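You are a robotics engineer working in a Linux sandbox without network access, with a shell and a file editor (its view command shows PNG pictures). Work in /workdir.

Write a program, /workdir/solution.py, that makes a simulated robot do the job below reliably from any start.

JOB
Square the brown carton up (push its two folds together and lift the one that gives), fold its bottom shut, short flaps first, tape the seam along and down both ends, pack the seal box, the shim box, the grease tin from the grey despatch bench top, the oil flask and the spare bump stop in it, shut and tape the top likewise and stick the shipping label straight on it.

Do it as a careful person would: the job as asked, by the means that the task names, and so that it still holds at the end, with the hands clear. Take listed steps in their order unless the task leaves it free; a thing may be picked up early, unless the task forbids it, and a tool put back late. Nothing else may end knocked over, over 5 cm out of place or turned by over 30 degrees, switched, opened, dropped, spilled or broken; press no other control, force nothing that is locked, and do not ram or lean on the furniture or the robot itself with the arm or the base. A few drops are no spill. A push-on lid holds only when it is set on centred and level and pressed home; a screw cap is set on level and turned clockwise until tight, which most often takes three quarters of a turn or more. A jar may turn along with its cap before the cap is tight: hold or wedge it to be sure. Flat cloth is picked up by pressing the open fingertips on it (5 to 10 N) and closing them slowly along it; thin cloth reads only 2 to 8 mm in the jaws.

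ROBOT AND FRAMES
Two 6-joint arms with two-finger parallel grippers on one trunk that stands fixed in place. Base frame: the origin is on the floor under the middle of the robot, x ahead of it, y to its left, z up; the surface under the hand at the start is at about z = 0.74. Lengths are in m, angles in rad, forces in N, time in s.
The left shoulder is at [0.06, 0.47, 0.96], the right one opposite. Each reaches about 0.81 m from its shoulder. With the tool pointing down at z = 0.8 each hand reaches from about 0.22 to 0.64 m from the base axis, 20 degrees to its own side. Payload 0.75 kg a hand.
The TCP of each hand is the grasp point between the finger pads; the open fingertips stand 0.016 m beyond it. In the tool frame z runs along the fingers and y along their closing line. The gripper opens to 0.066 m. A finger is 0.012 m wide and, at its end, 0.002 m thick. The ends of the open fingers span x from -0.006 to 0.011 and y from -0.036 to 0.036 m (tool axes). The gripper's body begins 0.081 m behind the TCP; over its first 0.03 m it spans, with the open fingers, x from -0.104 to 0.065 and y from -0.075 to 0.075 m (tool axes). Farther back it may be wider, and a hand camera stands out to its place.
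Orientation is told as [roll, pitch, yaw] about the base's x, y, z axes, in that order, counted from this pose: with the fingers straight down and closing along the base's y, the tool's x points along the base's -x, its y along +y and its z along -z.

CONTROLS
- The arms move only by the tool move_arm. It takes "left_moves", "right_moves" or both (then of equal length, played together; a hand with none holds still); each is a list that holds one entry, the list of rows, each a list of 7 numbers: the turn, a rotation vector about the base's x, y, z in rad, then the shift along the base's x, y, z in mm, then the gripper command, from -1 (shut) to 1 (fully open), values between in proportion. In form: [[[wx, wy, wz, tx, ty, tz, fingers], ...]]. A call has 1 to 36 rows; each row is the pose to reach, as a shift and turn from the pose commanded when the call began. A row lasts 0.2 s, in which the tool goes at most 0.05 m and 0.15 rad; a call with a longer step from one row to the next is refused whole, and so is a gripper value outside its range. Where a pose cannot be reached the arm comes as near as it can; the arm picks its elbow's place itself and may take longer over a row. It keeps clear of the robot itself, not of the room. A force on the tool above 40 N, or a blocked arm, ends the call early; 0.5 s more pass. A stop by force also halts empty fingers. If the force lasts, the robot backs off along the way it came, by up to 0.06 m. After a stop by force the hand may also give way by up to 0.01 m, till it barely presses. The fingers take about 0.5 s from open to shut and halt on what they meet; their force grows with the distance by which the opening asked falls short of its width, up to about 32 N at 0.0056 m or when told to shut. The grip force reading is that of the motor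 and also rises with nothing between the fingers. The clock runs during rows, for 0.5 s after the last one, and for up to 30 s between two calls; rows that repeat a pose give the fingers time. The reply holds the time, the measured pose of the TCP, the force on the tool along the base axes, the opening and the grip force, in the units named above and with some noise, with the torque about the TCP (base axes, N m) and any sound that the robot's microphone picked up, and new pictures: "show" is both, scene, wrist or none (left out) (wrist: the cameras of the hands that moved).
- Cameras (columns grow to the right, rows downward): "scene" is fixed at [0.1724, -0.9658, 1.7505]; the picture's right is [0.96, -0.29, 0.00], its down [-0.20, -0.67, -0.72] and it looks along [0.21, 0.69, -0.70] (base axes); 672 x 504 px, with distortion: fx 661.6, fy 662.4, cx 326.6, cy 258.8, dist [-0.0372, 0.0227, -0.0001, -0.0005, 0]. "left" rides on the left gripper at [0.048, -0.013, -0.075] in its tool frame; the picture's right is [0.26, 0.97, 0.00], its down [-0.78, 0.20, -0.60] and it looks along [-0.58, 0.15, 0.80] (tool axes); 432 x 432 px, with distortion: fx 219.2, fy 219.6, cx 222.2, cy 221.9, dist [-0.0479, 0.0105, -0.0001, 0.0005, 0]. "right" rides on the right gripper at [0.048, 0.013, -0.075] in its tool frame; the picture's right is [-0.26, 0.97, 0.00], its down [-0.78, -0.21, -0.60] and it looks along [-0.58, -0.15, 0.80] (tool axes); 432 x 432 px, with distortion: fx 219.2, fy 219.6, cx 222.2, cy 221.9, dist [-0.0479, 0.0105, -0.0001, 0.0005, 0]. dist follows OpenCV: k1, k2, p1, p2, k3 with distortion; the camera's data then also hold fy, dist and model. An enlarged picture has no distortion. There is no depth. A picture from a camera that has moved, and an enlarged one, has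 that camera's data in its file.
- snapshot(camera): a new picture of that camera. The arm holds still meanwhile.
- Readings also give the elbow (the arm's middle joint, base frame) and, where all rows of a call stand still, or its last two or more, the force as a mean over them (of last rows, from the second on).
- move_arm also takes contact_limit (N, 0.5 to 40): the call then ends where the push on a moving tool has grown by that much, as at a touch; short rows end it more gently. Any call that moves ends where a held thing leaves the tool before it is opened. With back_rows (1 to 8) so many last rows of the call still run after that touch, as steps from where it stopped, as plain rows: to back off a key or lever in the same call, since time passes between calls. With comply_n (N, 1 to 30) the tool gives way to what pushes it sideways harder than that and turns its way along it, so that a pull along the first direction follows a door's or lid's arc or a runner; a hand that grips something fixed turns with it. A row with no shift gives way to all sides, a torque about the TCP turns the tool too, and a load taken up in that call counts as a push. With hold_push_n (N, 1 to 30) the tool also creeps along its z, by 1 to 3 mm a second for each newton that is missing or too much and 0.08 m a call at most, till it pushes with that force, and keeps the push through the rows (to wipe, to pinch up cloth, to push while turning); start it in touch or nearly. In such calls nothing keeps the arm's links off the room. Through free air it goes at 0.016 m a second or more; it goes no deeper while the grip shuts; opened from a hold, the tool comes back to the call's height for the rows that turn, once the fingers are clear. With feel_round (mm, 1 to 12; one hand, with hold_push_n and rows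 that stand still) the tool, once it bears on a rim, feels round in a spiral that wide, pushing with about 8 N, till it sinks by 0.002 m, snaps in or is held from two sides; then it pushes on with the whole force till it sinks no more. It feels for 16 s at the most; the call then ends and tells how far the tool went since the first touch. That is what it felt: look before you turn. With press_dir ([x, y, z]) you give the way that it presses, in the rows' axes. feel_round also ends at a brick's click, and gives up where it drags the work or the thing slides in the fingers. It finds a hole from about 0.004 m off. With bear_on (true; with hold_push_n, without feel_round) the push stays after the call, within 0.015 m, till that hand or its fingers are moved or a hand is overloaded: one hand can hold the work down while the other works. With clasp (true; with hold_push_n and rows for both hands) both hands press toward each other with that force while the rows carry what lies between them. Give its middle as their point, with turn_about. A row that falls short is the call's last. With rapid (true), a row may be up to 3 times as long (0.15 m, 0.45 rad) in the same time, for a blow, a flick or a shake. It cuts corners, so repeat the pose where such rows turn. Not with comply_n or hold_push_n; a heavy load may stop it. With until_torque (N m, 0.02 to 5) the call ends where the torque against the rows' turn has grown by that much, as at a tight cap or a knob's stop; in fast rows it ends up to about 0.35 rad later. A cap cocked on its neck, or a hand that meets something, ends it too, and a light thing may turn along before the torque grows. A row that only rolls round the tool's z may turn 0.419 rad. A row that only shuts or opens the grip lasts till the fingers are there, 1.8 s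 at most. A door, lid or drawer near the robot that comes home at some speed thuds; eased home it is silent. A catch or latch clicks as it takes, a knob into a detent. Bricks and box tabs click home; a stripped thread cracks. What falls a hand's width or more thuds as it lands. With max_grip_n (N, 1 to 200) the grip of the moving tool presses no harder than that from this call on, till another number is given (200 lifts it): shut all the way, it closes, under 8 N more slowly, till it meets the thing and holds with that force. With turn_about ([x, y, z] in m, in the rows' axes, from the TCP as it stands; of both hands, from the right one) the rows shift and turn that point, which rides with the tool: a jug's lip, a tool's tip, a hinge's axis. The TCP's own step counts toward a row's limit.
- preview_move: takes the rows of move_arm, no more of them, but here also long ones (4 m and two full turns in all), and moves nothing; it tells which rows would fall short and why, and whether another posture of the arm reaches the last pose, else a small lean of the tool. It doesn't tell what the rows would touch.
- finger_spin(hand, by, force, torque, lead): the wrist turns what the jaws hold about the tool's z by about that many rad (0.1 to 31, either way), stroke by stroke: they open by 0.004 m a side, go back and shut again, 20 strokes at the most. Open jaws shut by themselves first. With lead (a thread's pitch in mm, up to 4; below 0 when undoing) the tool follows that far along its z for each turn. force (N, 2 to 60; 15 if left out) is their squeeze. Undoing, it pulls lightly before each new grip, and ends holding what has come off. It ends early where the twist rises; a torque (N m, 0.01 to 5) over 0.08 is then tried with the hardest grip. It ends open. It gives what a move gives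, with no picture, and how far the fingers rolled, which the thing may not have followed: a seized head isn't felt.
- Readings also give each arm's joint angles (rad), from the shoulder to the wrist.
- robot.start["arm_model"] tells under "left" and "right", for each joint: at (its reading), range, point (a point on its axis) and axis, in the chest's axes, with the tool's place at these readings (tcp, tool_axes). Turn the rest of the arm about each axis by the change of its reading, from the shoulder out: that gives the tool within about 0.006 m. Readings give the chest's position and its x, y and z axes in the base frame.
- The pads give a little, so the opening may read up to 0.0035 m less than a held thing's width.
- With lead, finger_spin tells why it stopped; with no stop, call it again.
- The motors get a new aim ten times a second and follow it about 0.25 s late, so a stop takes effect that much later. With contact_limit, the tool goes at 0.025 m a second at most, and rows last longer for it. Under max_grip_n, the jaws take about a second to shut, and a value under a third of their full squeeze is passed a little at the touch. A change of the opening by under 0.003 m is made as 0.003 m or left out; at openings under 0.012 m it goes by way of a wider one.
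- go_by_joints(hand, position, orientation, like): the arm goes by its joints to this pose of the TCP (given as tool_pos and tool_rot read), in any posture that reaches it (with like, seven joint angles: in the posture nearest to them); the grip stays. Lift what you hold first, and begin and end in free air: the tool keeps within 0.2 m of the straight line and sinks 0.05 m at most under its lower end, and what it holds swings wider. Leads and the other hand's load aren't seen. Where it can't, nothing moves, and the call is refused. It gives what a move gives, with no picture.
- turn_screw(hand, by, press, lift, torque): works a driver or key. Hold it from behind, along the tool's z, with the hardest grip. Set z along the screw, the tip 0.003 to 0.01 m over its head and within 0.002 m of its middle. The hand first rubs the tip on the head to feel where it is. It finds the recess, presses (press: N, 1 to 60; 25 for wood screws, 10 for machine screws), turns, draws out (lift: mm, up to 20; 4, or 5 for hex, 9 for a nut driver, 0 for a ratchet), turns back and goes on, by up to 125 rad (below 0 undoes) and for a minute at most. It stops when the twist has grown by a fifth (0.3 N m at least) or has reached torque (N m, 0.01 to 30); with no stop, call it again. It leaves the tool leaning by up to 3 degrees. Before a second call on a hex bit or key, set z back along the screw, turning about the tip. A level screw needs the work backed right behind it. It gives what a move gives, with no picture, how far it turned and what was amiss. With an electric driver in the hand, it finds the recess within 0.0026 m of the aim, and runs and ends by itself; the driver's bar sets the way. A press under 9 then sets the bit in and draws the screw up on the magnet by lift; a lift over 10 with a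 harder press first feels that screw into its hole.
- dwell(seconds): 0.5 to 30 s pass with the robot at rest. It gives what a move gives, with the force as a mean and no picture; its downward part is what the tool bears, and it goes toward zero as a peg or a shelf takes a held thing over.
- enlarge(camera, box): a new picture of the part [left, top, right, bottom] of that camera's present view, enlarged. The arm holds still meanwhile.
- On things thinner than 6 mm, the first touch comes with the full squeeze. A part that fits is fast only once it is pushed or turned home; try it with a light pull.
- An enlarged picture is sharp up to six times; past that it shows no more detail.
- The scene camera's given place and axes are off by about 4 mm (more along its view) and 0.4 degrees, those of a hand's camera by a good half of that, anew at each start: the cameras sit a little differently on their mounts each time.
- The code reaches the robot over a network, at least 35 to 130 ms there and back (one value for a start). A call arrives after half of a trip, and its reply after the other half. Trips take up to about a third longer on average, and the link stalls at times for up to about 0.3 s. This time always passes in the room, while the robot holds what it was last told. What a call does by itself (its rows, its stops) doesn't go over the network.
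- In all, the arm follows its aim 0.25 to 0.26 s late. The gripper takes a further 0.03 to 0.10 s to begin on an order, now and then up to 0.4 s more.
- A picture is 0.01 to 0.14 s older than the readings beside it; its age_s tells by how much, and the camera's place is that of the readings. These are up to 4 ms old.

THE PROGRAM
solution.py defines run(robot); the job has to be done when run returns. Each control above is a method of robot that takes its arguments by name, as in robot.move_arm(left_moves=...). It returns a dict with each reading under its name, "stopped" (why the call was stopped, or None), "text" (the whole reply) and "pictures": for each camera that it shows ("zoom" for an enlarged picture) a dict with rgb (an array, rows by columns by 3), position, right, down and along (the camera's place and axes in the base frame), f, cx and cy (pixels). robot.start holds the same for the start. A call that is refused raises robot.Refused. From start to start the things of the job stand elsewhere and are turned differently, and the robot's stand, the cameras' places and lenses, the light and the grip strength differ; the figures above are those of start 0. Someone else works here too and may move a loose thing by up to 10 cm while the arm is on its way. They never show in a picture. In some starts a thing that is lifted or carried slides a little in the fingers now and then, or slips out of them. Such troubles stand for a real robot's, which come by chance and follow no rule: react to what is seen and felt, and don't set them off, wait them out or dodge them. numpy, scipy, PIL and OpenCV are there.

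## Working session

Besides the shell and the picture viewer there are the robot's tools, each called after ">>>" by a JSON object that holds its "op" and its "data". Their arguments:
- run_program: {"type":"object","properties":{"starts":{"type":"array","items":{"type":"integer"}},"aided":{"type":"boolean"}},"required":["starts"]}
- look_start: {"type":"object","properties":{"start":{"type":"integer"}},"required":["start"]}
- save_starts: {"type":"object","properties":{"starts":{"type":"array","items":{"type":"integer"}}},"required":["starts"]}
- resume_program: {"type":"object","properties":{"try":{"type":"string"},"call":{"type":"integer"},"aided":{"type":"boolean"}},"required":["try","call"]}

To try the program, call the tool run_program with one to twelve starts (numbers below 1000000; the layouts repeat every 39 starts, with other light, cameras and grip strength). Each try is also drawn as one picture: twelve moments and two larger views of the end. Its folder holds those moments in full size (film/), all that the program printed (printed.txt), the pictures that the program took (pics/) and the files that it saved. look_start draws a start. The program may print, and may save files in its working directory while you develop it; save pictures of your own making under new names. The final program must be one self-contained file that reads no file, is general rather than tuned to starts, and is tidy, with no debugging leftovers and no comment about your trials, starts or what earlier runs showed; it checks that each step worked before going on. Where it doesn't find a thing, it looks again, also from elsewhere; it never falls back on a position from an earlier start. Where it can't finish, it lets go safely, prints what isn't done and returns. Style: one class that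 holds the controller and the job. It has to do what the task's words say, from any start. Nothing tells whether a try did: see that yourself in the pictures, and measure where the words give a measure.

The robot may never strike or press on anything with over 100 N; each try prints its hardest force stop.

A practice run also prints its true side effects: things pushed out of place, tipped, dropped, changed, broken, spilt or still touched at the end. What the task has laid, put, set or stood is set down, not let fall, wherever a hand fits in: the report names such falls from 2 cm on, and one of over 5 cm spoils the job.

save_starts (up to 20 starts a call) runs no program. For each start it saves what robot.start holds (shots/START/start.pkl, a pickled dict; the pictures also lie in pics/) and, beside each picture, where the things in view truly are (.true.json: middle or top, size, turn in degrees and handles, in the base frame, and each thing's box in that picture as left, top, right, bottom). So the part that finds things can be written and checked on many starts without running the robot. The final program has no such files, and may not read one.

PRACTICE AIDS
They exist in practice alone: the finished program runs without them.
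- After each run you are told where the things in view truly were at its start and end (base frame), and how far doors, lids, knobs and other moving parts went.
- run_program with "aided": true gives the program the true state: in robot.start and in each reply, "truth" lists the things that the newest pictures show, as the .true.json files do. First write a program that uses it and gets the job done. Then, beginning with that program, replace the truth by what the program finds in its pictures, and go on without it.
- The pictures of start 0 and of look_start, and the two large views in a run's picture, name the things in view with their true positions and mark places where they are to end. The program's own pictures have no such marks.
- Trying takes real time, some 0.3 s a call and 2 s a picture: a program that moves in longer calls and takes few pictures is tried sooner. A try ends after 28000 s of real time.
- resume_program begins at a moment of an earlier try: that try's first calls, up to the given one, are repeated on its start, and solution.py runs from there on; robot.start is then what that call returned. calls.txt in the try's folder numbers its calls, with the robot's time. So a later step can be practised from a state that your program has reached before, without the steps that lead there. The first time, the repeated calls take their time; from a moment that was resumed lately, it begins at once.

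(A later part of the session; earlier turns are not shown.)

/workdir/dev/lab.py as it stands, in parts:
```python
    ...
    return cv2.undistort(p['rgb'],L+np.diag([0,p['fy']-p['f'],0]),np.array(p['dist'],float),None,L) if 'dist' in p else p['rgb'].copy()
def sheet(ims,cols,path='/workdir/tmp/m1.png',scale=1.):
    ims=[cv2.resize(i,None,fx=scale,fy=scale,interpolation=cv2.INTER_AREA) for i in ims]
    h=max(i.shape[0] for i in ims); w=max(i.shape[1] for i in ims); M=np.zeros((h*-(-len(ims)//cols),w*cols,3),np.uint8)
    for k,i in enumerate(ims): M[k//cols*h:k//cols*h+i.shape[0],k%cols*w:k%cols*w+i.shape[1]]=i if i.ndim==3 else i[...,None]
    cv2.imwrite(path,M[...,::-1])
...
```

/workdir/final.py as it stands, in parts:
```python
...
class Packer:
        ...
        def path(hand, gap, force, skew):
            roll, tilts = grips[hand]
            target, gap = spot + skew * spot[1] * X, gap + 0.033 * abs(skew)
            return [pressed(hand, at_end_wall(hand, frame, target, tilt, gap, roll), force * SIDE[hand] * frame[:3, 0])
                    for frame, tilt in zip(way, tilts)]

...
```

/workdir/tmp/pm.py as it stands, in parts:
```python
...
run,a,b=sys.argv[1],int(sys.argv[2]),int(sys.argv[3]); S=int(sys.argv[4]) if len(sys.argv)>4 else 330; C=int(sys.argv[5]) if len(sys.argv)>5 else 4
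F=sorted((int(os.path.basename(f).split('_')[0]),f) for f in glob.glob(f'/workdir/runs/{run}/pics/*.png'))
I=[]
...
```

```bash
cd /workdir; sed -n 1,12p runs/124_start35/calls.txt | cut -c1-200; grep -n "200" runs/124_start35/calls.txt | cut -c1-160 | head -20; ls runs/124_start35/pics/*.png | xargs -n1 basename | sed 's/.png//' | tr '\n' ' '; cat runs/124_start35/pics/750_scene.json | head -c 600; cat src/d_look.py
```

```text
1 2.8 s move_arm
2 3.9 s dwell
3 4.1 s snapshot
4 7.1 s move_arm
5 8.2 s dwell
6 8.3 s snapshot
7 10.7 s move_arm
8 15.6 s move_arm
9 16.7 s dwell
10 16.8 s snapshot
11 19.2 s move_arm
12 20.2 s dwell
200:200 323.2 s move_arm
000_left 000_right 000_scene 003_right 007_right 012_left 015_left 019_left 021_scene 025_right 029_right 032_right 036_right 039_right 043_right 047_right 052_left 056_left 060_left 063_left 067_left 070_left 074_left 079_left 083_left 087_left 092_left 102_left 107_left 110_left 115_left 127_left 131_left 136_left 140_left 151_left 155_left 159_left 163_left 173_left 178_left 181_left 185_left 204_left 206_right 207_scene 217_left 219_right 220_scene 237_left 239_right 240_scene 255_left 257_right 258_scene 272_left 274_right 275_scene 287_left 289_right 290_scene 300_left 302_right 303_scene 313_right 314_scene 317_right 320_right 323_right 332_left 333_scene 366_left 368_right 369_scene 372_right 375_left 376_scene 385_left 387_right 388_scene 404_left 406_right 407_scene 411_left 414_left 417_left 421_left 428_left 430_right 431_scene 434_left 437_left 440_left 444_left 458_left 459_scene 462_left 465_left 469_left 473_left 486_left 487_scene 490_left 493_left 496_left 500_left 513_left 514_scene 517_left 520_left 523_left 527_left 540_left 541_scene 544_left 547_left 550_left 554_left 566_left 567_scene 578_left 580_right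 581_scene 592_left 594_right 595_scene 605_left 607_right 608_scene 618_right 619_scene 622_right 625_right 628_right 636_left 637_scene 671_left 673_right 674_scene 677_right 680_left 681_scene 684_left 686_right 687_scene 690_left 694_left 701_scene 741_left 743_right 744_scene 747_left 749_right 750_scene {"position": [0.1957, 0.8666, 1.676], "right": [-0.9688, -0.2478, 0.0], "down": [-0.1639, 0.6409, -0.7499], "along": [0.1858, -0.7265, -0.6616], "f": 664.7, "cx": 326.6, "cy": 258.8, "fy": 665.5, "dist": [-0.0372, 0.0227, -0.0001, -0.0005, 0], "model": "radial", "age_s": 0.025}
    # ------------------------------------------------------------ looking

    def picture(self, camera, box=None):
        """A view through a camera, with the parts that the arms hide marked as not known."""
        if camera in SIDE:
            self.call("dwell", seconds=0.5)
        if box is None:
            reply = self.call("snapshot", camera=camera)
        else:
            reply = self.call("enlarge", camera=camera, box=[int(edge) for edge in box])
        picture = next(iter(reply["pictures"].values()))
        lens, rgb = straighten(picture)
        view = dict(lens=lens, camera=camera, mount=camera_pose(picture))
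        if camera in SIDE:
            view.update(joints=self.joints(camera), mount=inverse(self.reading(camera)) @ view["mount"])
        eye, hidden = self.eye(view), np.zeros(rgb.shape[:2], np.uint8)
        grey = bench_colour(view, eye, rgb)
        self.grey[camera] = self.grey[camera] if grey is None else grey
        view.update(colour_maps(rgb, self.grey[camera]))
        for hand in SIDE:
            if hand == camera:
                for side in (-1, 1):
                    finger = (FINGER_HULL + self.opening(hand) / 2 * Y) * [1, side, 1]
                    fill_hull(hidden, project(view, inverse(self.tool(hand)) @ eye, finger))
                continue
            for middle, radius in zip(*arm_balls(hand, self.joints(hand), self.opening(hand))):
                depth = (middle - eye[:3, 3]) @ eye[:3, 2]
                if depth > 0.02:
                    size = (radius + 0.015) / depth * view["lens"][0, 0]
                    pixel = np.clip(project(view, eye, middle), -9000, 9000).astype(int)
                    cv2.circle(hidden, pixel.tolist(), int(size), 1, -1)
        hidden &= (view["value"] < 0.7) & (view["tape"] < 0.5)
        view["known"] = 1 - cv2.dilate(hidden, np.ones((5, 5))).astype(np.float32)
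        return view

    def eye(self, view, errors=None):
        """Where the view's camera truly was."""
        camera = view["camera"]
        errors = (errors or self.errors)[camera]
        mount = nudged(view["mount"], errors[12:])
        return true_pose(camera, errors, view["joints"]) @ mount if camera in SIDE else mount

    def above(self, views, names, height, low, high, step):
        return from_above(views, [self.eye(view) for view in views], names, height, low, high, step)

    def facing(self, hand, place, target, roll=0.0):
        """Tool pose with the hand's camera at place, seeing target where the fingers leave its picture free."""
        mount = self.mount[hand]
        sight = axes(mount[:3, :3] @ [0, -0.4, 1], X)
        home = unit((shoulder(hand) - place) * [1, 1, 0])
        turn = axes(np.asarray(target) - place, rot(Z * roll) @ home - 0.3 * Z) @ sight.T
        return pose(place - turn @ mount[:3, 3], turn)

    def viewpoints(self, hand, target, places, rolls=(0, 0.6, -0.6, 1.2, -1.2), other=None):
        """Those poses for a look at target from these places that the arm can take in free air."""
        other = self.aim[OTHER[hand]] if other is None else joints_for(OTHER[hand], other)[0]
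        for place in places:
            for roll in rolls:
                frame = self.facing(hand, np.array(place, float), target, roll)
                joints, margin = joints_for(hand, frame)
                if margin > 0.12 and self.clearance(hand, joints, other) > 0.035:
                    yield frame

    def look(self, hand, target, places):
        """A view of target from the first of these places that the hand can get to, as a list."""
        for frame in self.viewpoints(hand, target, places):
            self.travel(grip={hand: 1}, **{hand: frame})
            return [self.picture(hand)]
        return []

    def withdraw(self, *hands):
        """Takes hands up and to their own sides."""
        self.travel(**{hand: pose([0.26, 0.36 * SIDE[hand] - 0.12, 1.06], TOOL_DOWN) for hand in hands})

    def overview(self):
        """Views that together show the whole bench."""
        views = []
        for hand, targets in (("right", [(0.42, -0.6), (0.48, -0.22)]),
                              ("left", [(0.36, -0.04), (0.55, 0.2), (0.32, 0.28)])):
            for x, y in targets:
                places = [(x - back, y + SIDE[hand] * 0.04, z) for back in (0.06, 0.1, 0.15) for z in (1.14, 1.2)]
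                views += self.look(hand, [x, y, TABLE], places)
            self.withdraw(hand)
        return views + [self.picture("scene")]

    def views_of(self, target, hands, turn=0.0):
        """Views of target by those of these hands that are empty, each from its own side, and by the scene camera."""
        frames = {}
        for hand in [hand for hand in hands if hand not in self.held]:
            way = bearing(shoulder(hand) - target) + SIDE[hand] * turn
            places = [target + out * heading(way + aside) + up * Z
                      for out, up in ((0.25, 0.29), (0.29, 0.26), (0.19, 0.35)) for aside in (0, 0.4, -0.4)]
            for frame in islice(self.viewpoints(hand, target, places, other=frames.get(OTHER[hand])), 1):
                frames[hand] = frame
        if frames:
            self.travel(grip=dict.fromkeys(frames, 1), **frames)
        return [self.picture(camera) for camera in [*frames, "scene"]]

    def calibrate(self, views):
        """Finds the flat carton and, from views of it in many postures, how the arms and cameras truly stand."""
        views = list(views)
        maps, grid = self.above(views, ["card"], TABLE + 0.007, (0.05, -0.75), (0.8, 0.25), 0.005)
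        score, fold = match(maps, grid, BLANK, np.arange(-170, -9, 4) * DEG)
        if score < 0.4:
            raise Trouble("the flat carton was not found")
        middle, fold = fold[:3, 3], fold @ pose([-(LENGTH + WIDTH) / 2, 0, -0.007])
        chance = np.random.default_rng(0)
        for hand in ("right", "left"):
            places = middle + chance.uniform([-0.28, -0.3, 0.22], [0.06, 0.36, 0.42], (150, 3))
            frames = list(self.viewpoints(hand, middle, places, (-1.3, -0.6, 0, 0.6, 1.3)))
            postures = np.array([joints_for(hand, frame)[0] for frame in frames]) * [2, 2, 2, 1, 1, 0.7]
            nearest, chosen = np.linalg.norm(postures - postures.mean(axis=0), axis=1), []
            for _ in range(7):
                chosen.append(nearest.argmax())
                nearest = np.minimum(nearest, np.linalg.norm(postures - postures[chosen[-1]], axis=1))
            for k in sorted(chosen, key=lambda k: postures[k, 5]):
                self.travel(**{hand: frames[k]})
                views.append(self.picture(hand))
            self.withdraw(hand)

        seen = {hand: np.zeros(18) for hand in SIDE}
        for hand in SIDE:
            seen[hand][12:15] = camera_shift([view for view in views if view["camera"] == hand])

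        def errors(x):
            return dict(left=seen["left"] + x[4:22], right=seen["right"] + x[22:40], scene=np.r_[np.zeros(12), x[40:]])

        def scene(x):
            corner = 2 * DEG + x[3]
            return carton_panels(lying(slid(fold, x), corner), corner), [self.eye(view, errors(x)) for view in views]

        arm = [0.012] * 3 + [0.05] * 3 + [0.007] * 3 + [0.01] * 3 + [0.0005] * 3 + [0.005] * 3
        spread = [0.05, 0.05, 0.2, 0.004] + arm + arm + [0.005] * 3 + [0.007] * 3
        x, share = fit_outline(views, scene, spread, (0.06, 0.04, 0.02, 0.01, 0.005, 0.003, 0.002))
        if share < 0.5:
            raise Trouble("the cameras' views of the flat carton do not agree")
        self.errors = errors(x)
        self.goal = {hand: self.tool(hand) for hand in SIDE}
        self.note_carton(lying(slid(fold, x), 2 * DEG), 2 * DEG, np.zeros(8))

    def note_carton(self, frame, corner, flaps):
        self.carton, self.corner, self.flaps = grounded(frame, corner, flaps), corner, np.array(flaps)
        self.blocks["carton"], self.postures = carton_block(self.carton, corner, flaps), [self.carton]

    def locate(self, hands=SIDE, corner=0.1, flaps=0.05):
        """Looks where the carton is and how it is folded. Corner and flaps tell how unsure these angles are.

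        If it is not as expected, it is looked at from other sides, and other places and ways of being folded are tried.
        """

        def fit(frame, upper, spread):
            def state(x):
                angles = self.corner + x[3], np.r_[np.minimum(upper + x[4:], 92 * DEG), self.flaps[4:]]
                return grounded(slid(frame, x), *angles), *angles

            spread = np.r_[spread[:4], spread[4:] if frame[2, 2] > 0.5 else [0.01] * 4]
            eyes = [self.eye(view) for view in views]
            x, score = fit_shape(views, eyes, lambda x: carton_panels(*state(x)), ("card", "tape"), spread)
            return score, state(x)

        narrow = np.r_[0.03, 0.03, 0.15, corner, np.broadcast_to(flaps, 4)]
        guesses = [(frame, self.flaps[:4], narrow) for frame in self.postures]
        for turn, least in ((0, 0.8), (0.6, 0.77), (-0.5, 0.72)):
            views = self.views_of(self.carton[:3, 3], hands, turn)
            score, found = max((fit(*guess) for guess in guesses), key=lambda result: result[0])
            if score > least:
                self.note_carton(*found)
                return
            wide = np.r_[0.05, 0.05, 0.3, 0.05 + corner, [0.2, 0.1] * 2]
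            guesses = guesses[:len(self.postures)] + [(found[0], found[2][:4], wide)]
            guesses += [(slid(frame, [0, 0, angle]), self.flaps[:4], wide)
                        for frame in self.postures for angle in (-0.7, 0, 0.7)]
            if found[0][2, 2] > 0.5:
                guesses += [(found[0], SHUT * shut, wide) for shut in ([0, 0, 0, 0], [0, 1, 0, 1], [1, 1, 1, 1])]
        raise Trouble("the carton was not found in a shape that it can have")

    def find_near(self, name, views, place, within=0.13, degrees=180, least=0.52):
        """Finds a thing near a place and heading, first roughly and then closely, and notes where it is."""
        length, width, height, pattern = THINGS[name]
        degrees = min(degrees, 60) if name == "label" else degrees
        rough, fine = (within, 0.003, np.arange(-degrees, degrees + 1, 10)), (0, 0.0012, np.arange(-10, 11))
        for extra, step, turns in (rough, fine):
            low, high = place[:2, 3] - (length + 0.02 + extra), place[:2, 3] + (length + 0.02 + extra)
            maps, grid = self.above(views, {part[0] for part in pattern}, TABLE + height, low, high, step)
            angles = [0] if length == width else bearing(place[:, 0]) + turns * DEG
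            score, place = match(maps, grid, pattern, angles, length + 0.005)
        if score < least:
            return None
        self.places[name] = shifted(place, -height * Z)
        self.blocks[name] = thing_block(name, self.places[name])
        return self.places[name]

    def spot(self, name, views=None):
        """Looks for a thing where it was last, from above and from aside, else all over the bench."""
        for again in (False, True):
            if again or name not in self.places:
                middle = pose([0.45, -0.55 if name == "tape gun" else 0.05, TABLE])
                views = self.overview() if again or not views else views
                if self.find_near(name, views, middle, 0.45, least=0.25) is None:
                    continue
            target = apply(self.places[name], THINGS[name][2] * Z)
            hand = min(SIDE, key=lambda hand: np.linalg.norm(target - shoulder(hand)) - 0.03 * SIDE[hand])
            way = bearing(shoulder(hand) - target)
            for aside, nearest, height in ((0, 0.04, 0.25), (1.2, 0.13, 0.3), (-1.2, 0.13, 0.3)):
                places = [target + (nearest + out) * heading(way + aside) + height * Z
                          for out in (0, 0.04, 0.08, 0.13, 0.18, -0.09)]
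                if self.find_near(name, self.look(hand, target, places), self.places[name]) is not None:
                    return self.places[name]
        raise Trouble(f"the {name} was not found")
```

```bash
cd /workdir; cat > tmp/vf.py <<'E'
"""vf.py RUN... : bottom tape (2 views), contents, top tape (2 views), label"""
import sys,glob,os,re,cv2,numpy as np
rows=[]; S=250
for run in sys.argv[1:]:
    F=sorted((int(os.path.basename(f).split('_')[0]),os.path.basename(f).split('_')[1][0],f) for f in glob.glob(f'/workdir/runs/{run}/pics/*.png') if re.fullmatch(r'\d+_(left|right|scene)\.png',os.path.basename(f)))
    w=''.join(c for _,c,_ in F)
    T=[m.start()+3 for m in re.finditer('(?=lrsrls)',w)]
    pick=[]
    if T:
        top=T[-1]; items=[m.start()+1 for m in re.finditer('(?=lls)',w[:top])]
        items=[i for i in items if w[i+2:i+5]=='lrs'][-1:]
        bot=[t for t in T if items and t<items[0]][-1:]
        pick=[*(bot and [bot[0],bot[0]+1] or [0,0]),*(items or [0]),top,top+1,len(w)-3]
    I=[]
    for i in pick:
        im=cv2.imread(F[i][2])[0:310,61:371]; im=cv2.resize(im,(S,S),interpolation=cv2.INTER_AREA); cv2.putText(im,f'{run[9:]}:{F[i][0]}',(4,16),0,.5,(0,255,255),1); I.append(im)
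    if I: rows.append(np.hstack(I))
cv2.imwrite('/workdir/tmp/m1.png',np.vstack(rows))
E
python3 tmp/vf.py 124_start31 124_start32 124_start33 124_start34; cp tmp/m1.png tmp/v1.png; python3 tmp/vf.py 124_start35 124_start36 124_start38 124_start60; cp tmp/m1.png tmp/v2.png
```

```text
(no output)
```

View /workdir/tmp/v1.png

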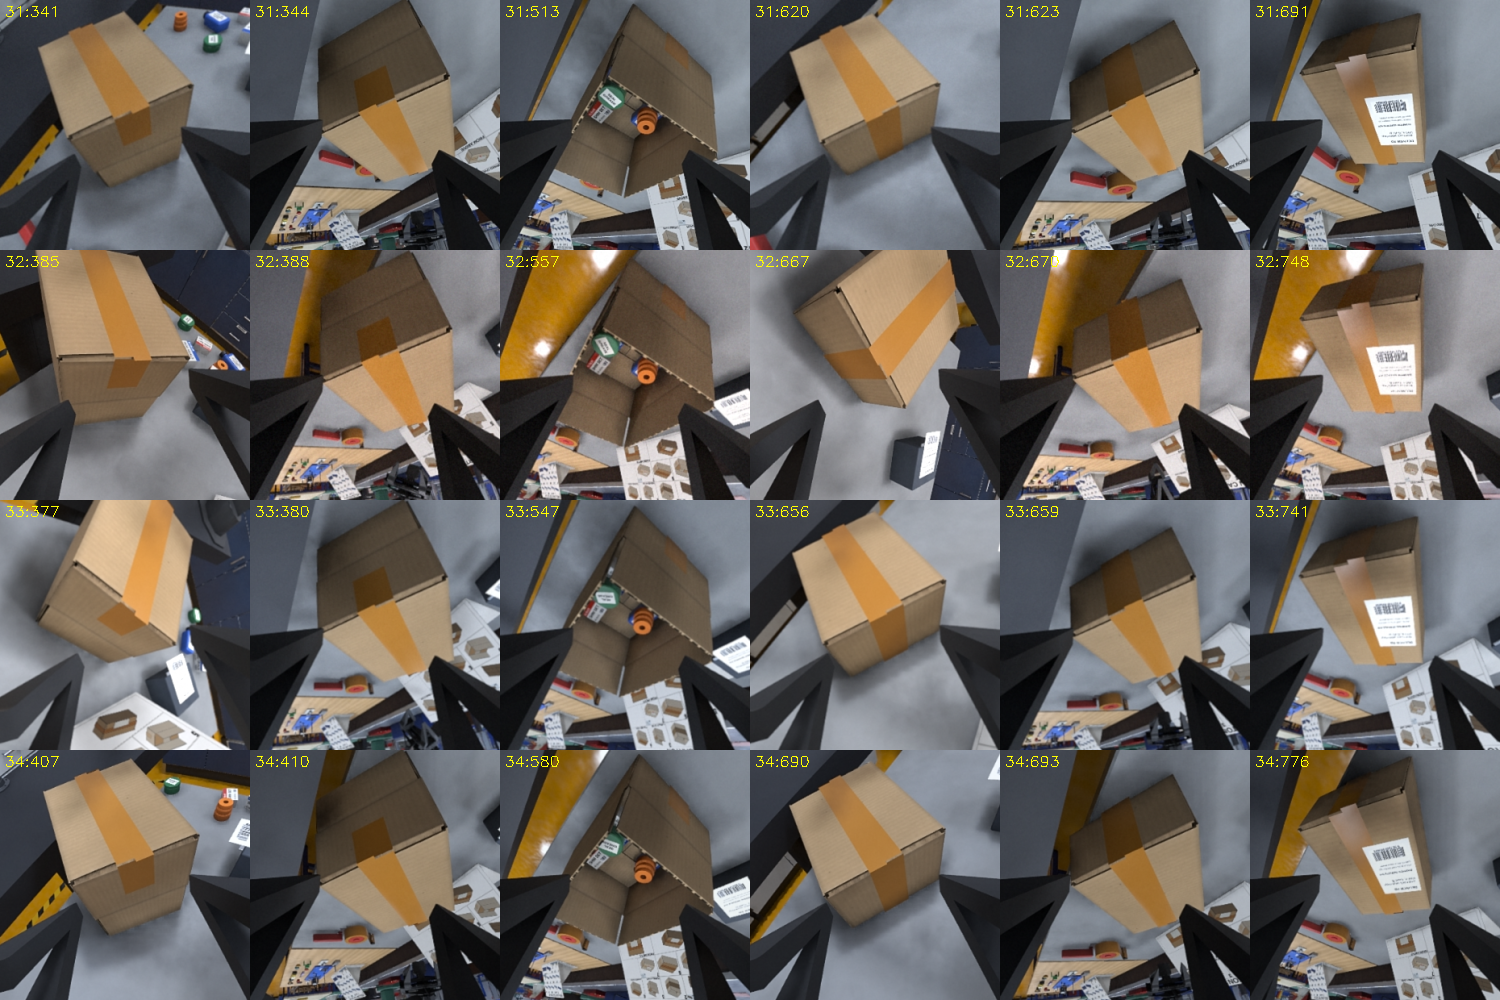

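View /workdir/tmp/v2.png

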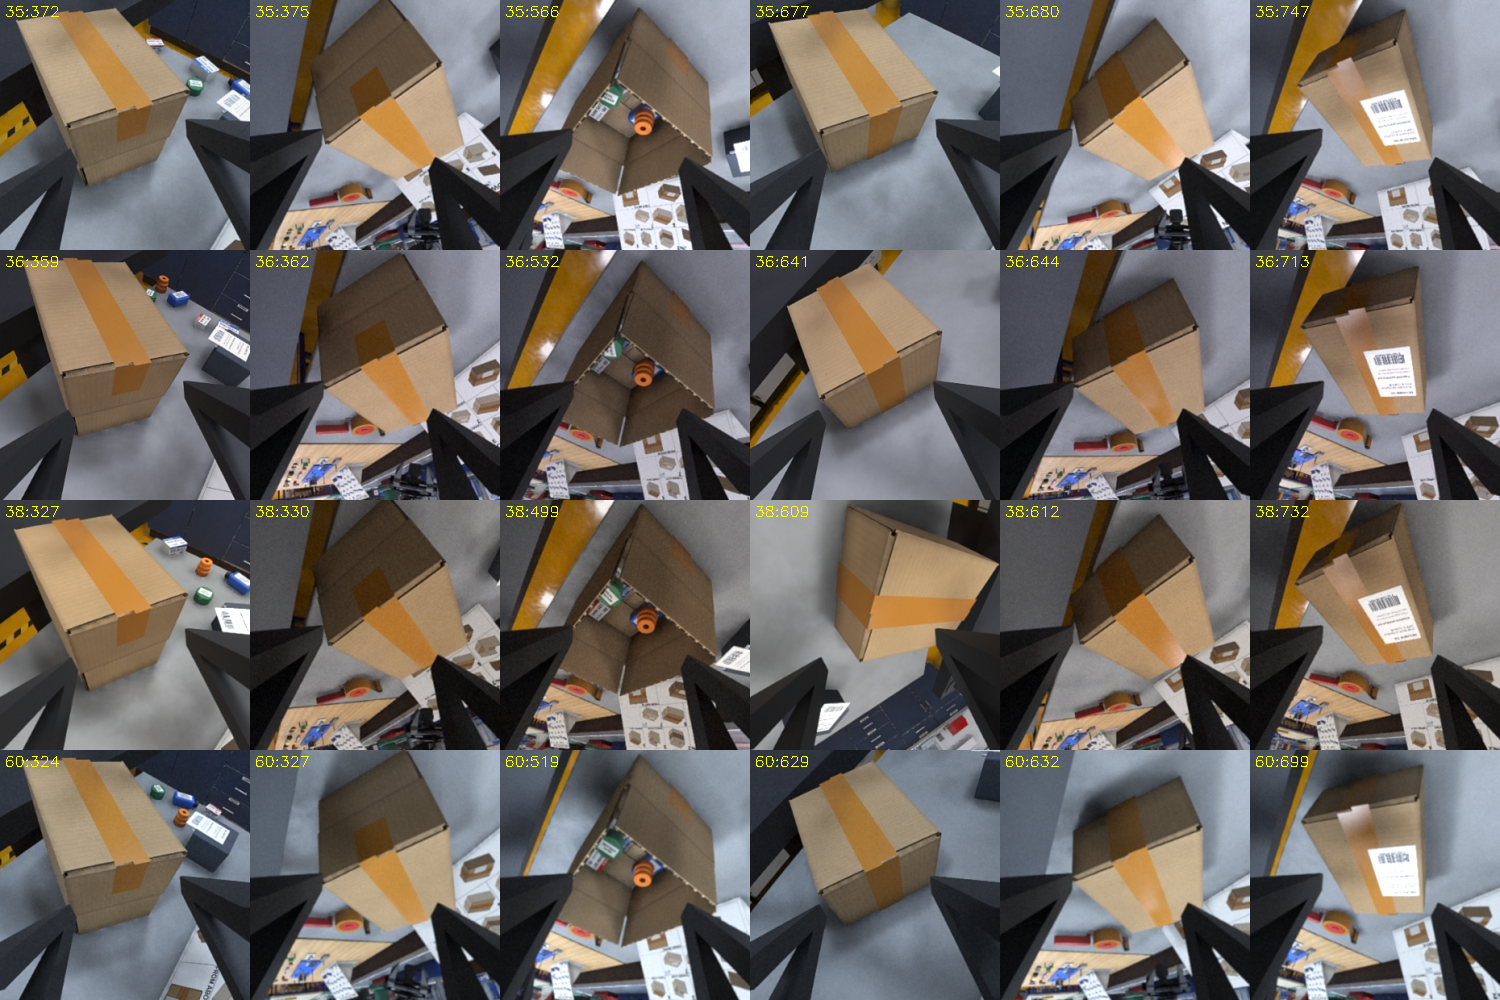

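```bash
cd /workdir; cat src/f_carton.py
```

```text
    # ------------------------------------------------------------ squaring the carton

    def left_fold(self):
        return self.carton @ inverse(lying(np.eye(4), self.corner))

    def crowding(self, frames, corner):
        """By how much, summed over these frames, the carton comes too near to what stands fast."""
        points = np.array([carton_points(frame, corner, self.flaps) for frame in frames])
        return sum(np.maximum(0.03 - block_gap(self.blocks[name], points).min(axis=1), 0).sum() for name in FIXTURES)

    def drag_way(self, aim):
        """The flat carton's way to where its left fold shall lie, turning early or late so as to keep clear."""
        middle = pose([(LENGTH + WIDTH) / 2, 0, 0])
        start = self.left_fold() @ middle
        change = difference(start, aim @ middle)
        ways = [[nudged(start, change * np.repeat([share**early, share ** (1 / early)], 3)) @ inverse(middle)
                 for share in np.linspace(0, 1, 9)] for early in (1, 2, 0.5)]
        return min(ways, key=lambda way: self.crowding([lying(fold, 0) for fold in way], 0))

    def press_along(self, grip=1, **paths):
        """Presses the fingertips on a thing and draws it along their paths, leading on by as much as the arms trail."""
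        press = {"hold_push_n": 6 / len(paths)}

        def over(end, height):
            return {hand: leaned(hand, shifted(path[end], height * Z)) for hand, path in paths.items()}

        self.travel(grip=dict.fromkeys(paths, grip), **over(0, 0.04))
        self.move(speed=0.05, free=paths, **{hand: shifted(path[0], 0.006 * Z) for hand, path in paths.items()})
        self.move(speed=0.015, rest=10, options=press, **{hand: path[0] for hand, path in paths.items()})
        first = {hand: self.offset(hand) for hand in paths}
        self.move(speed=0.06, spin=0.3, options=press, **{hand: path[1:] for hand, path in paths.items()})
        leads = {hand: (first[hand] - self.offset(hand)) * [1, 1, 0] for hand in paths}
        self.move(speed=0.04, options=press, **{hand: shifted(path[-1], leads[hand]) for hand, path in paths.items()})
        ways_up = {hand: [shifted(paths[hand][-1], 0.003 * Z), end] for hand, end in over(-1, 0.06).items()}
        self.move(speed=0.06, free=paths, **ways_up)

    def drag(self):
        """Slides the flat carton to the place for squaring, with both hands if the left one reaches it."""
        aim = self.fold_place
        for slack in (0.006, 0.008, 0.012, 0.016, 0.02, 0.02, 0.025):
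            if self.suits(partial(squaring, slide=self.slide), self.left_fold(), self.fold_place, slack):
                return
            way = self.drag_way(aim)
            paths = {"left": on_blank("left", way, 0.045), "right": on_blank("right", way, 0.33)}
            if min(-frame[2, 2] for frame in paths["left"]) < np.sin(55 * DEG):
                paths = {"right": on_blank("right", way, 0.21)}
                self.withdraw("left")
            self.press_along(**paths)
            self.note_carton(lying(way[-1], self.corner), self.corner, self.flaps)
            self.locate(corner=0.02, flaps=0.01)
            if "left" in paths:
                aim = beyond(aim, self.left_fold(), self.fold_place)
        raise Trouble("the flat carton could not be slid to its place")

    def open_blank(self, force):
        """Pushes the two folds together and lifts the right one, until the walls stay a little open."""
        fold = self.left_fold()
        margins = {dip: self.posture("left", at_left_fold(fold, 0, 0, dip * DEG))[1] for dip in range(55, 69)}
        steep = max(margins, key=lambda dip: (min(margins[dip], 0.12), dip))

        def folds(degrees, push, gap=0.0, lift=0.0):
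            dip, down = np.interp(degrees, [30, 70], [steep, 51]) * DEG, (lift == 0) * 3 * Z
            left, right = at_left_fold(fold, -gap, lift, dip), at_right_fold(fold, degrees * DEG, gap, lift)
            return dict(left=pressed("left", left, push * fold[:3, 0] - 2 * down),
                        right=pressed("right", right, -push * fold[:3, 0] - (degrees == 0) * down))

        self.travel(grip={"left": 1, "right": 1}, **folds(0, 0, 0.01, 0.06))
        self.move(free=SIDE, **folds(0, 0, 0.01, 0.012))
        self.settle(*SIDE)
        self.move(speed=0.015, **folds(0, 0, 0.01))
        self.move(speed=0.03, **folds(0, 8))
        flat = self.span()
        way = [folds(degrees, share * force) for degrees, share in ((5, 0.9), (8, 1), (18, 0.8), (30, 0.55))]
        self.move(speed=0.025, **{hand: [station[hand] for station in way] for hand in SIDE})
        opened = self.span() < flat - 0.008
        for degrees, push in ((45, 6), (60, 4.5), (75, 3.5)) if opened else ():
            self.move(speed=0.05, **folds(degrees, push))
        end = 25 * opened
        self.move(speed=0.06, **folds(end, 0, 0, 0.002))
        self.move(speed=0.1, free=SIDE, **folds(end, 0, 0.03, 0.03))
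        self.note_carton(lying(fold, (2 + 16 * opened) * DEG), (2 + 16 * opened) * DEG, self.flaps)
        self.locate(corner=0.2, flaps=0.02)

    def overbend(self):
        """Pushes the walls over, well past square, so that they spring back to about square.

        Where they would lean on the feeder, the carton is first slid away from it.
        """
        fold, rest, dip = self.left_fold(), self.corner / DEG, 51 * DEG

        def arc(start, end, rise=0.0):
            degrees = np.linspace(start, end, 8)[1:]
            pushes = np.interp(degrees, [55, 92, 135], [0.006, -0.008, -0.022])
            lifts = np.interp(degrees, [30, 70, 88, 135], [0.003, 0, -0.012, -0.009]) + rise * (135 - degrees) / 45
            return [hooked(fold, *station) for station in zip(degrees * DEG, pushes, lifts)]

        self.travel(grip={"left": 1, "right": 1},
                    left=at_left_fold(fold, -0.02, 0.04, dip), right=hooked(fold, self.corner, -0.02, 0.05))
        self.move(free=SIDE, left=at_left_fold(fold, -0.012, 0.008, dip), right=hooked(fold, self.corner, -0.02))
        self.move(speed=0.015, left=[at_left_fold(fold, x, 0, dip) for x in (-0.008, 0.002)],
                  right=[hooked(fold, self.corner, push) for push in (-0.01, 0.004)])
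        self.move(speed=0.08, right=arc(rest, 92))
        places = [fold @ pose([x, y, 0]) for x in np.arange(0, 0.11, 0.02) for y in (0, -0.015)]
        fold = self.best_place(places, overbending)
        if fold is not places[0]:
            self.move(speed=0.04, left=at_left_fold(fold, 0.003, 0, dip), right=arc(rest, 92)[-1])
        away = [at_left_fold(fold, x, z, dip) for x, z in ((-0.02, 0.008), (-0.07, 0.08), (-0.14, 0.18))]
        self.move(free=["left"], left=away)
        self.move(speed=0.06, right=arc(92, 135))
        self.call("dwell", seconds=10)
        self.move(speed=0.08, right=arc(135, 90, 0.024))
        self.move(free=["right"], right=hooked(fold, 90 * DEG, -0.05, 0.07))
        self.note_carton(lying(fold, np.pi / 2), np.pi / 2, self.flaps)
        self.locate(corner=0.25, flaps=0.02)

    def square(self):
        for _ in range(4):
            if self.corner < 10 * DEG:
                self.drag()
                self.open_blank(next(self.fold_pushes))
            if 10 * DEG <= self.corner < 68 * DEG:
                self.overbend()
            if self.corner >= 68 * DEG:
                return
        raise Trouble("the carton does not stay square")

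    # ------------------------------------------------------------ carrying the carton between both hands

    def clasping(self, hand, way, spot, steepest):
        """The hand's roll and tilts along the carton's way that keep it best within reach and clear of things."""
        tilts, best = np.arange(-steepest, steepest + 1, 4) * DEG, (np.inf,)
        blocks = [block for name, block in self.blocks.items() if name != "carton"]
        for roll in (1, -1):
            costs, paths, before = np.zeros(len(tilts)), [[] for _ in tilts], None
            for k, frame in enumerate(way):
                gap = 0.025 if k in (0, len(way) - 1) else 0.0
                poses = [at_end_wall(hand, frame, spot, tilt, gap, roll) for tilt in tilts]
                joints, margins = map(np.array, zip(*[joints_for(hand, tool) for tool in poses]))
                middles, radii = map(np.array, zip(*[arm_balls(hand, angles) for angles in joints]))
                clear = np.min([block_gap(block, middles) - radii for block in blocks], axis=(0, 2))
                own = block_gap(carton_block(frame, np.pi / 2, self.flaps), middles + gap * SIDE[hand] * frame[:3, 0])
                own = (own - radii)[radii > 0.015].reshape(len(tilts), -1).min(axis=1)
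                strides = 0 if before is None else ((joints[:, None] - before) ** 2).sum(axis=2)
                steps = strides**2 + costs + 20 * (tilts[:, None] - tilts) ** 2
                costs = steps.min(axis=1) + 4 * tilts**2 + 100 * np.maximum(0.3 - margins, 0) ** 2
                costs += 2e4 * np.maximum(0.025 - clear, 0) ** 2 + 5e4 * np.maximum(0.006 - own, 0) ** 2
                paths, before = [paths[j] + [tilt] for j, tilt in zip(steps.argmin(axis=1), tilts)], joints
            best = min(best, (costs.min(), roll, paths[costs.argmin()]))
        return best[1:]

    def carry(self, way, spot, steepest):
        """Takes the carton along the way, clasped by its end walls between an open and a shut hand."""
        aloft = {lift: [shifted(frame, lift * Z) for frame in way[1:-1]] for lift in np.arange(0, 0.08, 0.015)}
        way = [way[0], *aloft[min(aloft, key=lambda lift: self.crowding(aloft[lift], np.pi / 2) + 0.1 * lift)], way[-1]]
        grips = {hand: self.clasping(hand, way, spot, steepest) for hand in SIDE}
        shut = min(SIDE, key=lambda hand: np.abs(grips[hand][1]).max())
        clasp = dict(hold_push_n=6, clasp=True)

        def path(hand, gap, force, skew):
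            roll, tilts = grips[hand]
            target, gap = spot + skew * spot[1] * X, gap + 0.033 * abs(skew)
            return [pressed(hand, at_end_wall(hand, frame, target, tilt, gap, roll), force * SIDE[hand] * frame[:3, 0])
                    for frame, tilt in zip(way, tilts)]

        def hands(part, gap=0.0, force=0.0, skew=0.0):
            return {hand: path(hand, gap, force, skew)[part] for hand in SIDE}

        def check():
            if abs(self.span() - LENGTH - 0.01) > 0.02:
                raise Trouble("the carton is not between the hands")

        skew = 1 / np.tan(self.corner)
        self.travel(grip={shut: -1, OTHER[shut]: 1}, **hands(0, 0.024, 0, skew))
        self.move(free=SIDE, **hands(0, 0.01, 0, skew))
        self.move(speed=0.02, rest=0, **hands(0, 0.002, 0, skew))
        self.move(speed=0.02, rest=0, **hands(0, 0, 8, skew / 2))
        self.move(rest=10, options=clasp, **hands(0, 0, 8))
        check()
        resting = {round(frame[2, 2]): frame for frame in way if np.abs(frame[2, :3]).max() > 0.999}
        self.postures = list(resting.values())
        self.blocks["carton"] = pose([*way[-1][:2, 3], TABLE]), np.array([0.17, 0.17, 0.27])
        self.move(speed=0.07, spin=0.35, rest=0, **hands(slice(1, -1), 0, 8))
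        self.move(speed=0.02, options=clasp, **hands(-1, 0, 8))
        check()
        self.move(speed=0.06, free=SIDE, **hands(-1, 0.024))

    def stand_up(self):
        """Stands the squared carton on its top flaps; the open tube slips from hands that tilt much."""
        if self.carton[2, 2] < 0.5:
            self.square()
            way = standing_up(self.carton, self.pack_place)
            self.carry(way, STANDING_SPOT, 12)
            self.note_carton(way[-1], (self.corner + np.pi / 2) / 2, self.flaps)
            self.locate(corner=0.15)

    def tow(self, way):
        """Draws the open carton over the bench by one of its long flaps."""
        angle = self.flaps[0]
        self.travel(grip={"left": 1, "right": 1}, **{hand: round_flap(hand, way[0], angle, 0.065) for hand in SIDE})
        self.move(speed=0.08, free=SIDE, **{hand: round_flap(hand, way[0], angle) for hand in SIDE})
        self.move(grip={"left": -1, "right": -1}, rest=6, options={"max_grip_n": 12})
        self.move(speed=0.06, spin=0.3,
                  **{hand: [round_flap(hand, frame, angle) for frame in way[1:]] for hand in SIDE})
        self.move(grip={"left": 0, "right": 0}, rest=3)
        self.move(free=SIDE, **{hand: self.back_off(hand, 0.065) for hand in SIDE})

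    def shift(self, work, place):
        """Slides the standing carton to the place for some work, unless it stands well enough.

        Each further go aims beyond the place by as much as the last one fell short.
        """
        aim = place = at_height(place, self.carton[2, 3] - TABLE)
        for slack in (0.006, 0.009, 0.013, 0.02, 0.025):
            half_shut = 15 * DEG < self.flaps[0] < 75 * DEG
            if self.suits(work, self.carton, place, 0.025 if half_shut else slack):
                return
            if half_shut:
                self.spread_long_flaps()
            way = [blend(self.carton, aim, share) for share in np.linspace(0, 1, 7)]
            if self.flaps[0] > 75 * DEG:
                self.press_along(**{hand: [on_lid(hand, frame) for frame in way] for hand in SIDE})
            else:
                self.tow(way)
            self.note_carton(place, self.corner, self.flaps)
            self.locate(flaps=0.03)
            aim = beyond(aim, self.carton, place)
        raise Trouble("the carton could not be set at its place")

    def turn_over(self):
        """Turns the carton from its open flaps onto its taped bottom."""
        if self.flaps[4] < 1:
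            if self.carton[2, 2] > 0.5:
                self.shift(packing, self.pack_place)
            way = turning_over(self.carton, shifted(self.pack_place, -0.005 * X))
            end = self.carton
            if end[2, 2] >= -0.5:
                self.carry(way, TURNING_SPOT, 28)
                end = way[-1]
            self.note_carton(end @ pose(axes=rot(X * np.pi)), np.pi / 2, np.r_[OPEN, SHUT])
        self.locate(corner=0.03, flaps=0.1)
        self.withdraw("right")

    # ------------------------------------------------------------ folding the flaps

    def spread_long_flaps(self):
        """Bends both long flaps a little outward, since they bar the short ones if they lean in at all."""
        begin = np.clip(max(self.flaps[0], self.flaps[2]) / DEG + 22, 20, 65)

        def hands(*stations):
            return {hand: np.squeeze([inside_long_flap(hand, self.carton, *station) for station in stations])
                    for hand in SIDE}

        self.travel(grip={"left": -1, "right": -1}, **hands((begin, 0.05)))
        self.move(speed=0.08, free=SIDE, **hands((begin, 0)))
        self.move(speed=0.05, rest=12, **hands((0, 0), (-32, 0)))
        self.move(speed=0.08, free=SIDE, **hands((12, 0), (12, 0.05)))
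        self.flaps[[0, 2]] = -12 * DEG
        self.locate(flaps=[0.1, 0.04, 0.1, 0.04])

    def fold_short_flaps(self):
        """Holds both short flaps far down in the carton for a while, so that they spring back to about level."""
        if self.barred or max(self.flaps[0], self.flaps[2]) > (-6 if self.flaps[4] > 1 else 8) * DEG:
            self.spread_long_flaps()
        begin = min(self.flaps[1], self.flaps[3], 60 * DEG) / DEG

        def hands(angles, press=0.0):
            return {hand: [pressed(hand, frame, bending(2 + SIDE[hand], self.carton, degrees, begin))
                           for degrees, frame in zip(angles, on_short_flap(hand, self.carton, angles, press))]
                    for hand in SIDE}

        self.travel(grip={"left": -1, "right": -1}, **{hand: path[0] for hand, path in hands([begin], -0.025).items()})
        self.move(free=SIDE, **hands([begin], -0.012))
        self.move(speed=0.04, **hands(np.linspace(begin, begin + 28, 4)))
        reached = [apply(on_short_flap(hand, self.carton, [begin + 28])[0], FINGERTIP) for hand in SIDE]
        self.barred = self.span() - np.linalg.norm(reached[0] - reached[1]) > 0.024
        if self.barred:
            raise Trouble("the short flaps do not give")
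        self.move(speed=0.06, **hands(np.linspace(begin + 28, 158, 14)))
        self.call("dwell", seconds=12)
        self.move(speed=0.08, **{hand: on_short_flap(hand, self.carton, np.linspace(150, 70, 7)) for hand in SIDE})
        self.move(free=SIDE, **{hand: self.raised(hand, 0.08) for hand in SIDE})
        self.flaps[[1, 3]] = 87 * DEG
        self.locate(flaps=[0.05, 0.02, 0.05, 0.02])

    def fold_long_flaps(self):
        """Folds both long flaps down and leaves the left hand holding them."""
        carton, begin = self.carton, min(self.flaps[0], self.flaps[2]) / DEG

        def hands(angles, press):
            return {hand: [pressed(hand, on_long_flap(hand, carton, degrees, press),
                                   bending(1 + SIDE[hand], carton, degrees, begin) * [1, 1, 0])
                           for degrees in angles] for hand in SIDE}

        self.travel(grip={"left": 1, "right": -1}, **{hand: path[0] for hand, path in hands([begin], -0.025).items()})
        self.move(free=SIDE, **hands([begin], -0.012))
        self.move(speed=0.03, **hands(np.linspace(begin, max(begin, 45), 5), 0.004))
        self.move(speed=0.035, **hands(np.linspace(max(begin, 45), 90, 6), 0.004))
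        self.move(speed=0.03, rest=2, left=pressed("left", on_long_flap("left", carton, 90, 0.003), -12 * Z))
        self.move(free=["right"], right=[self.back_off("right", 0.04), shifted(self.back_off("right", 0.1), 0.03 * Z)])
        self.note_carton(carton, self.corner, np.r_[SHUT, self.flaps[4:]])
        self.jammed = (self.tool("left") - on_long_flap("left", carton, 90))[2, 3] > 0.012
        if not self.jammed:
            self.locate(["right"], 0.03, 0.02)
        if self.jammed or self.flaps[[0, 2]].min() < 80 * DEG:
            raise Trouble("the long flaps do not lie flat")
```

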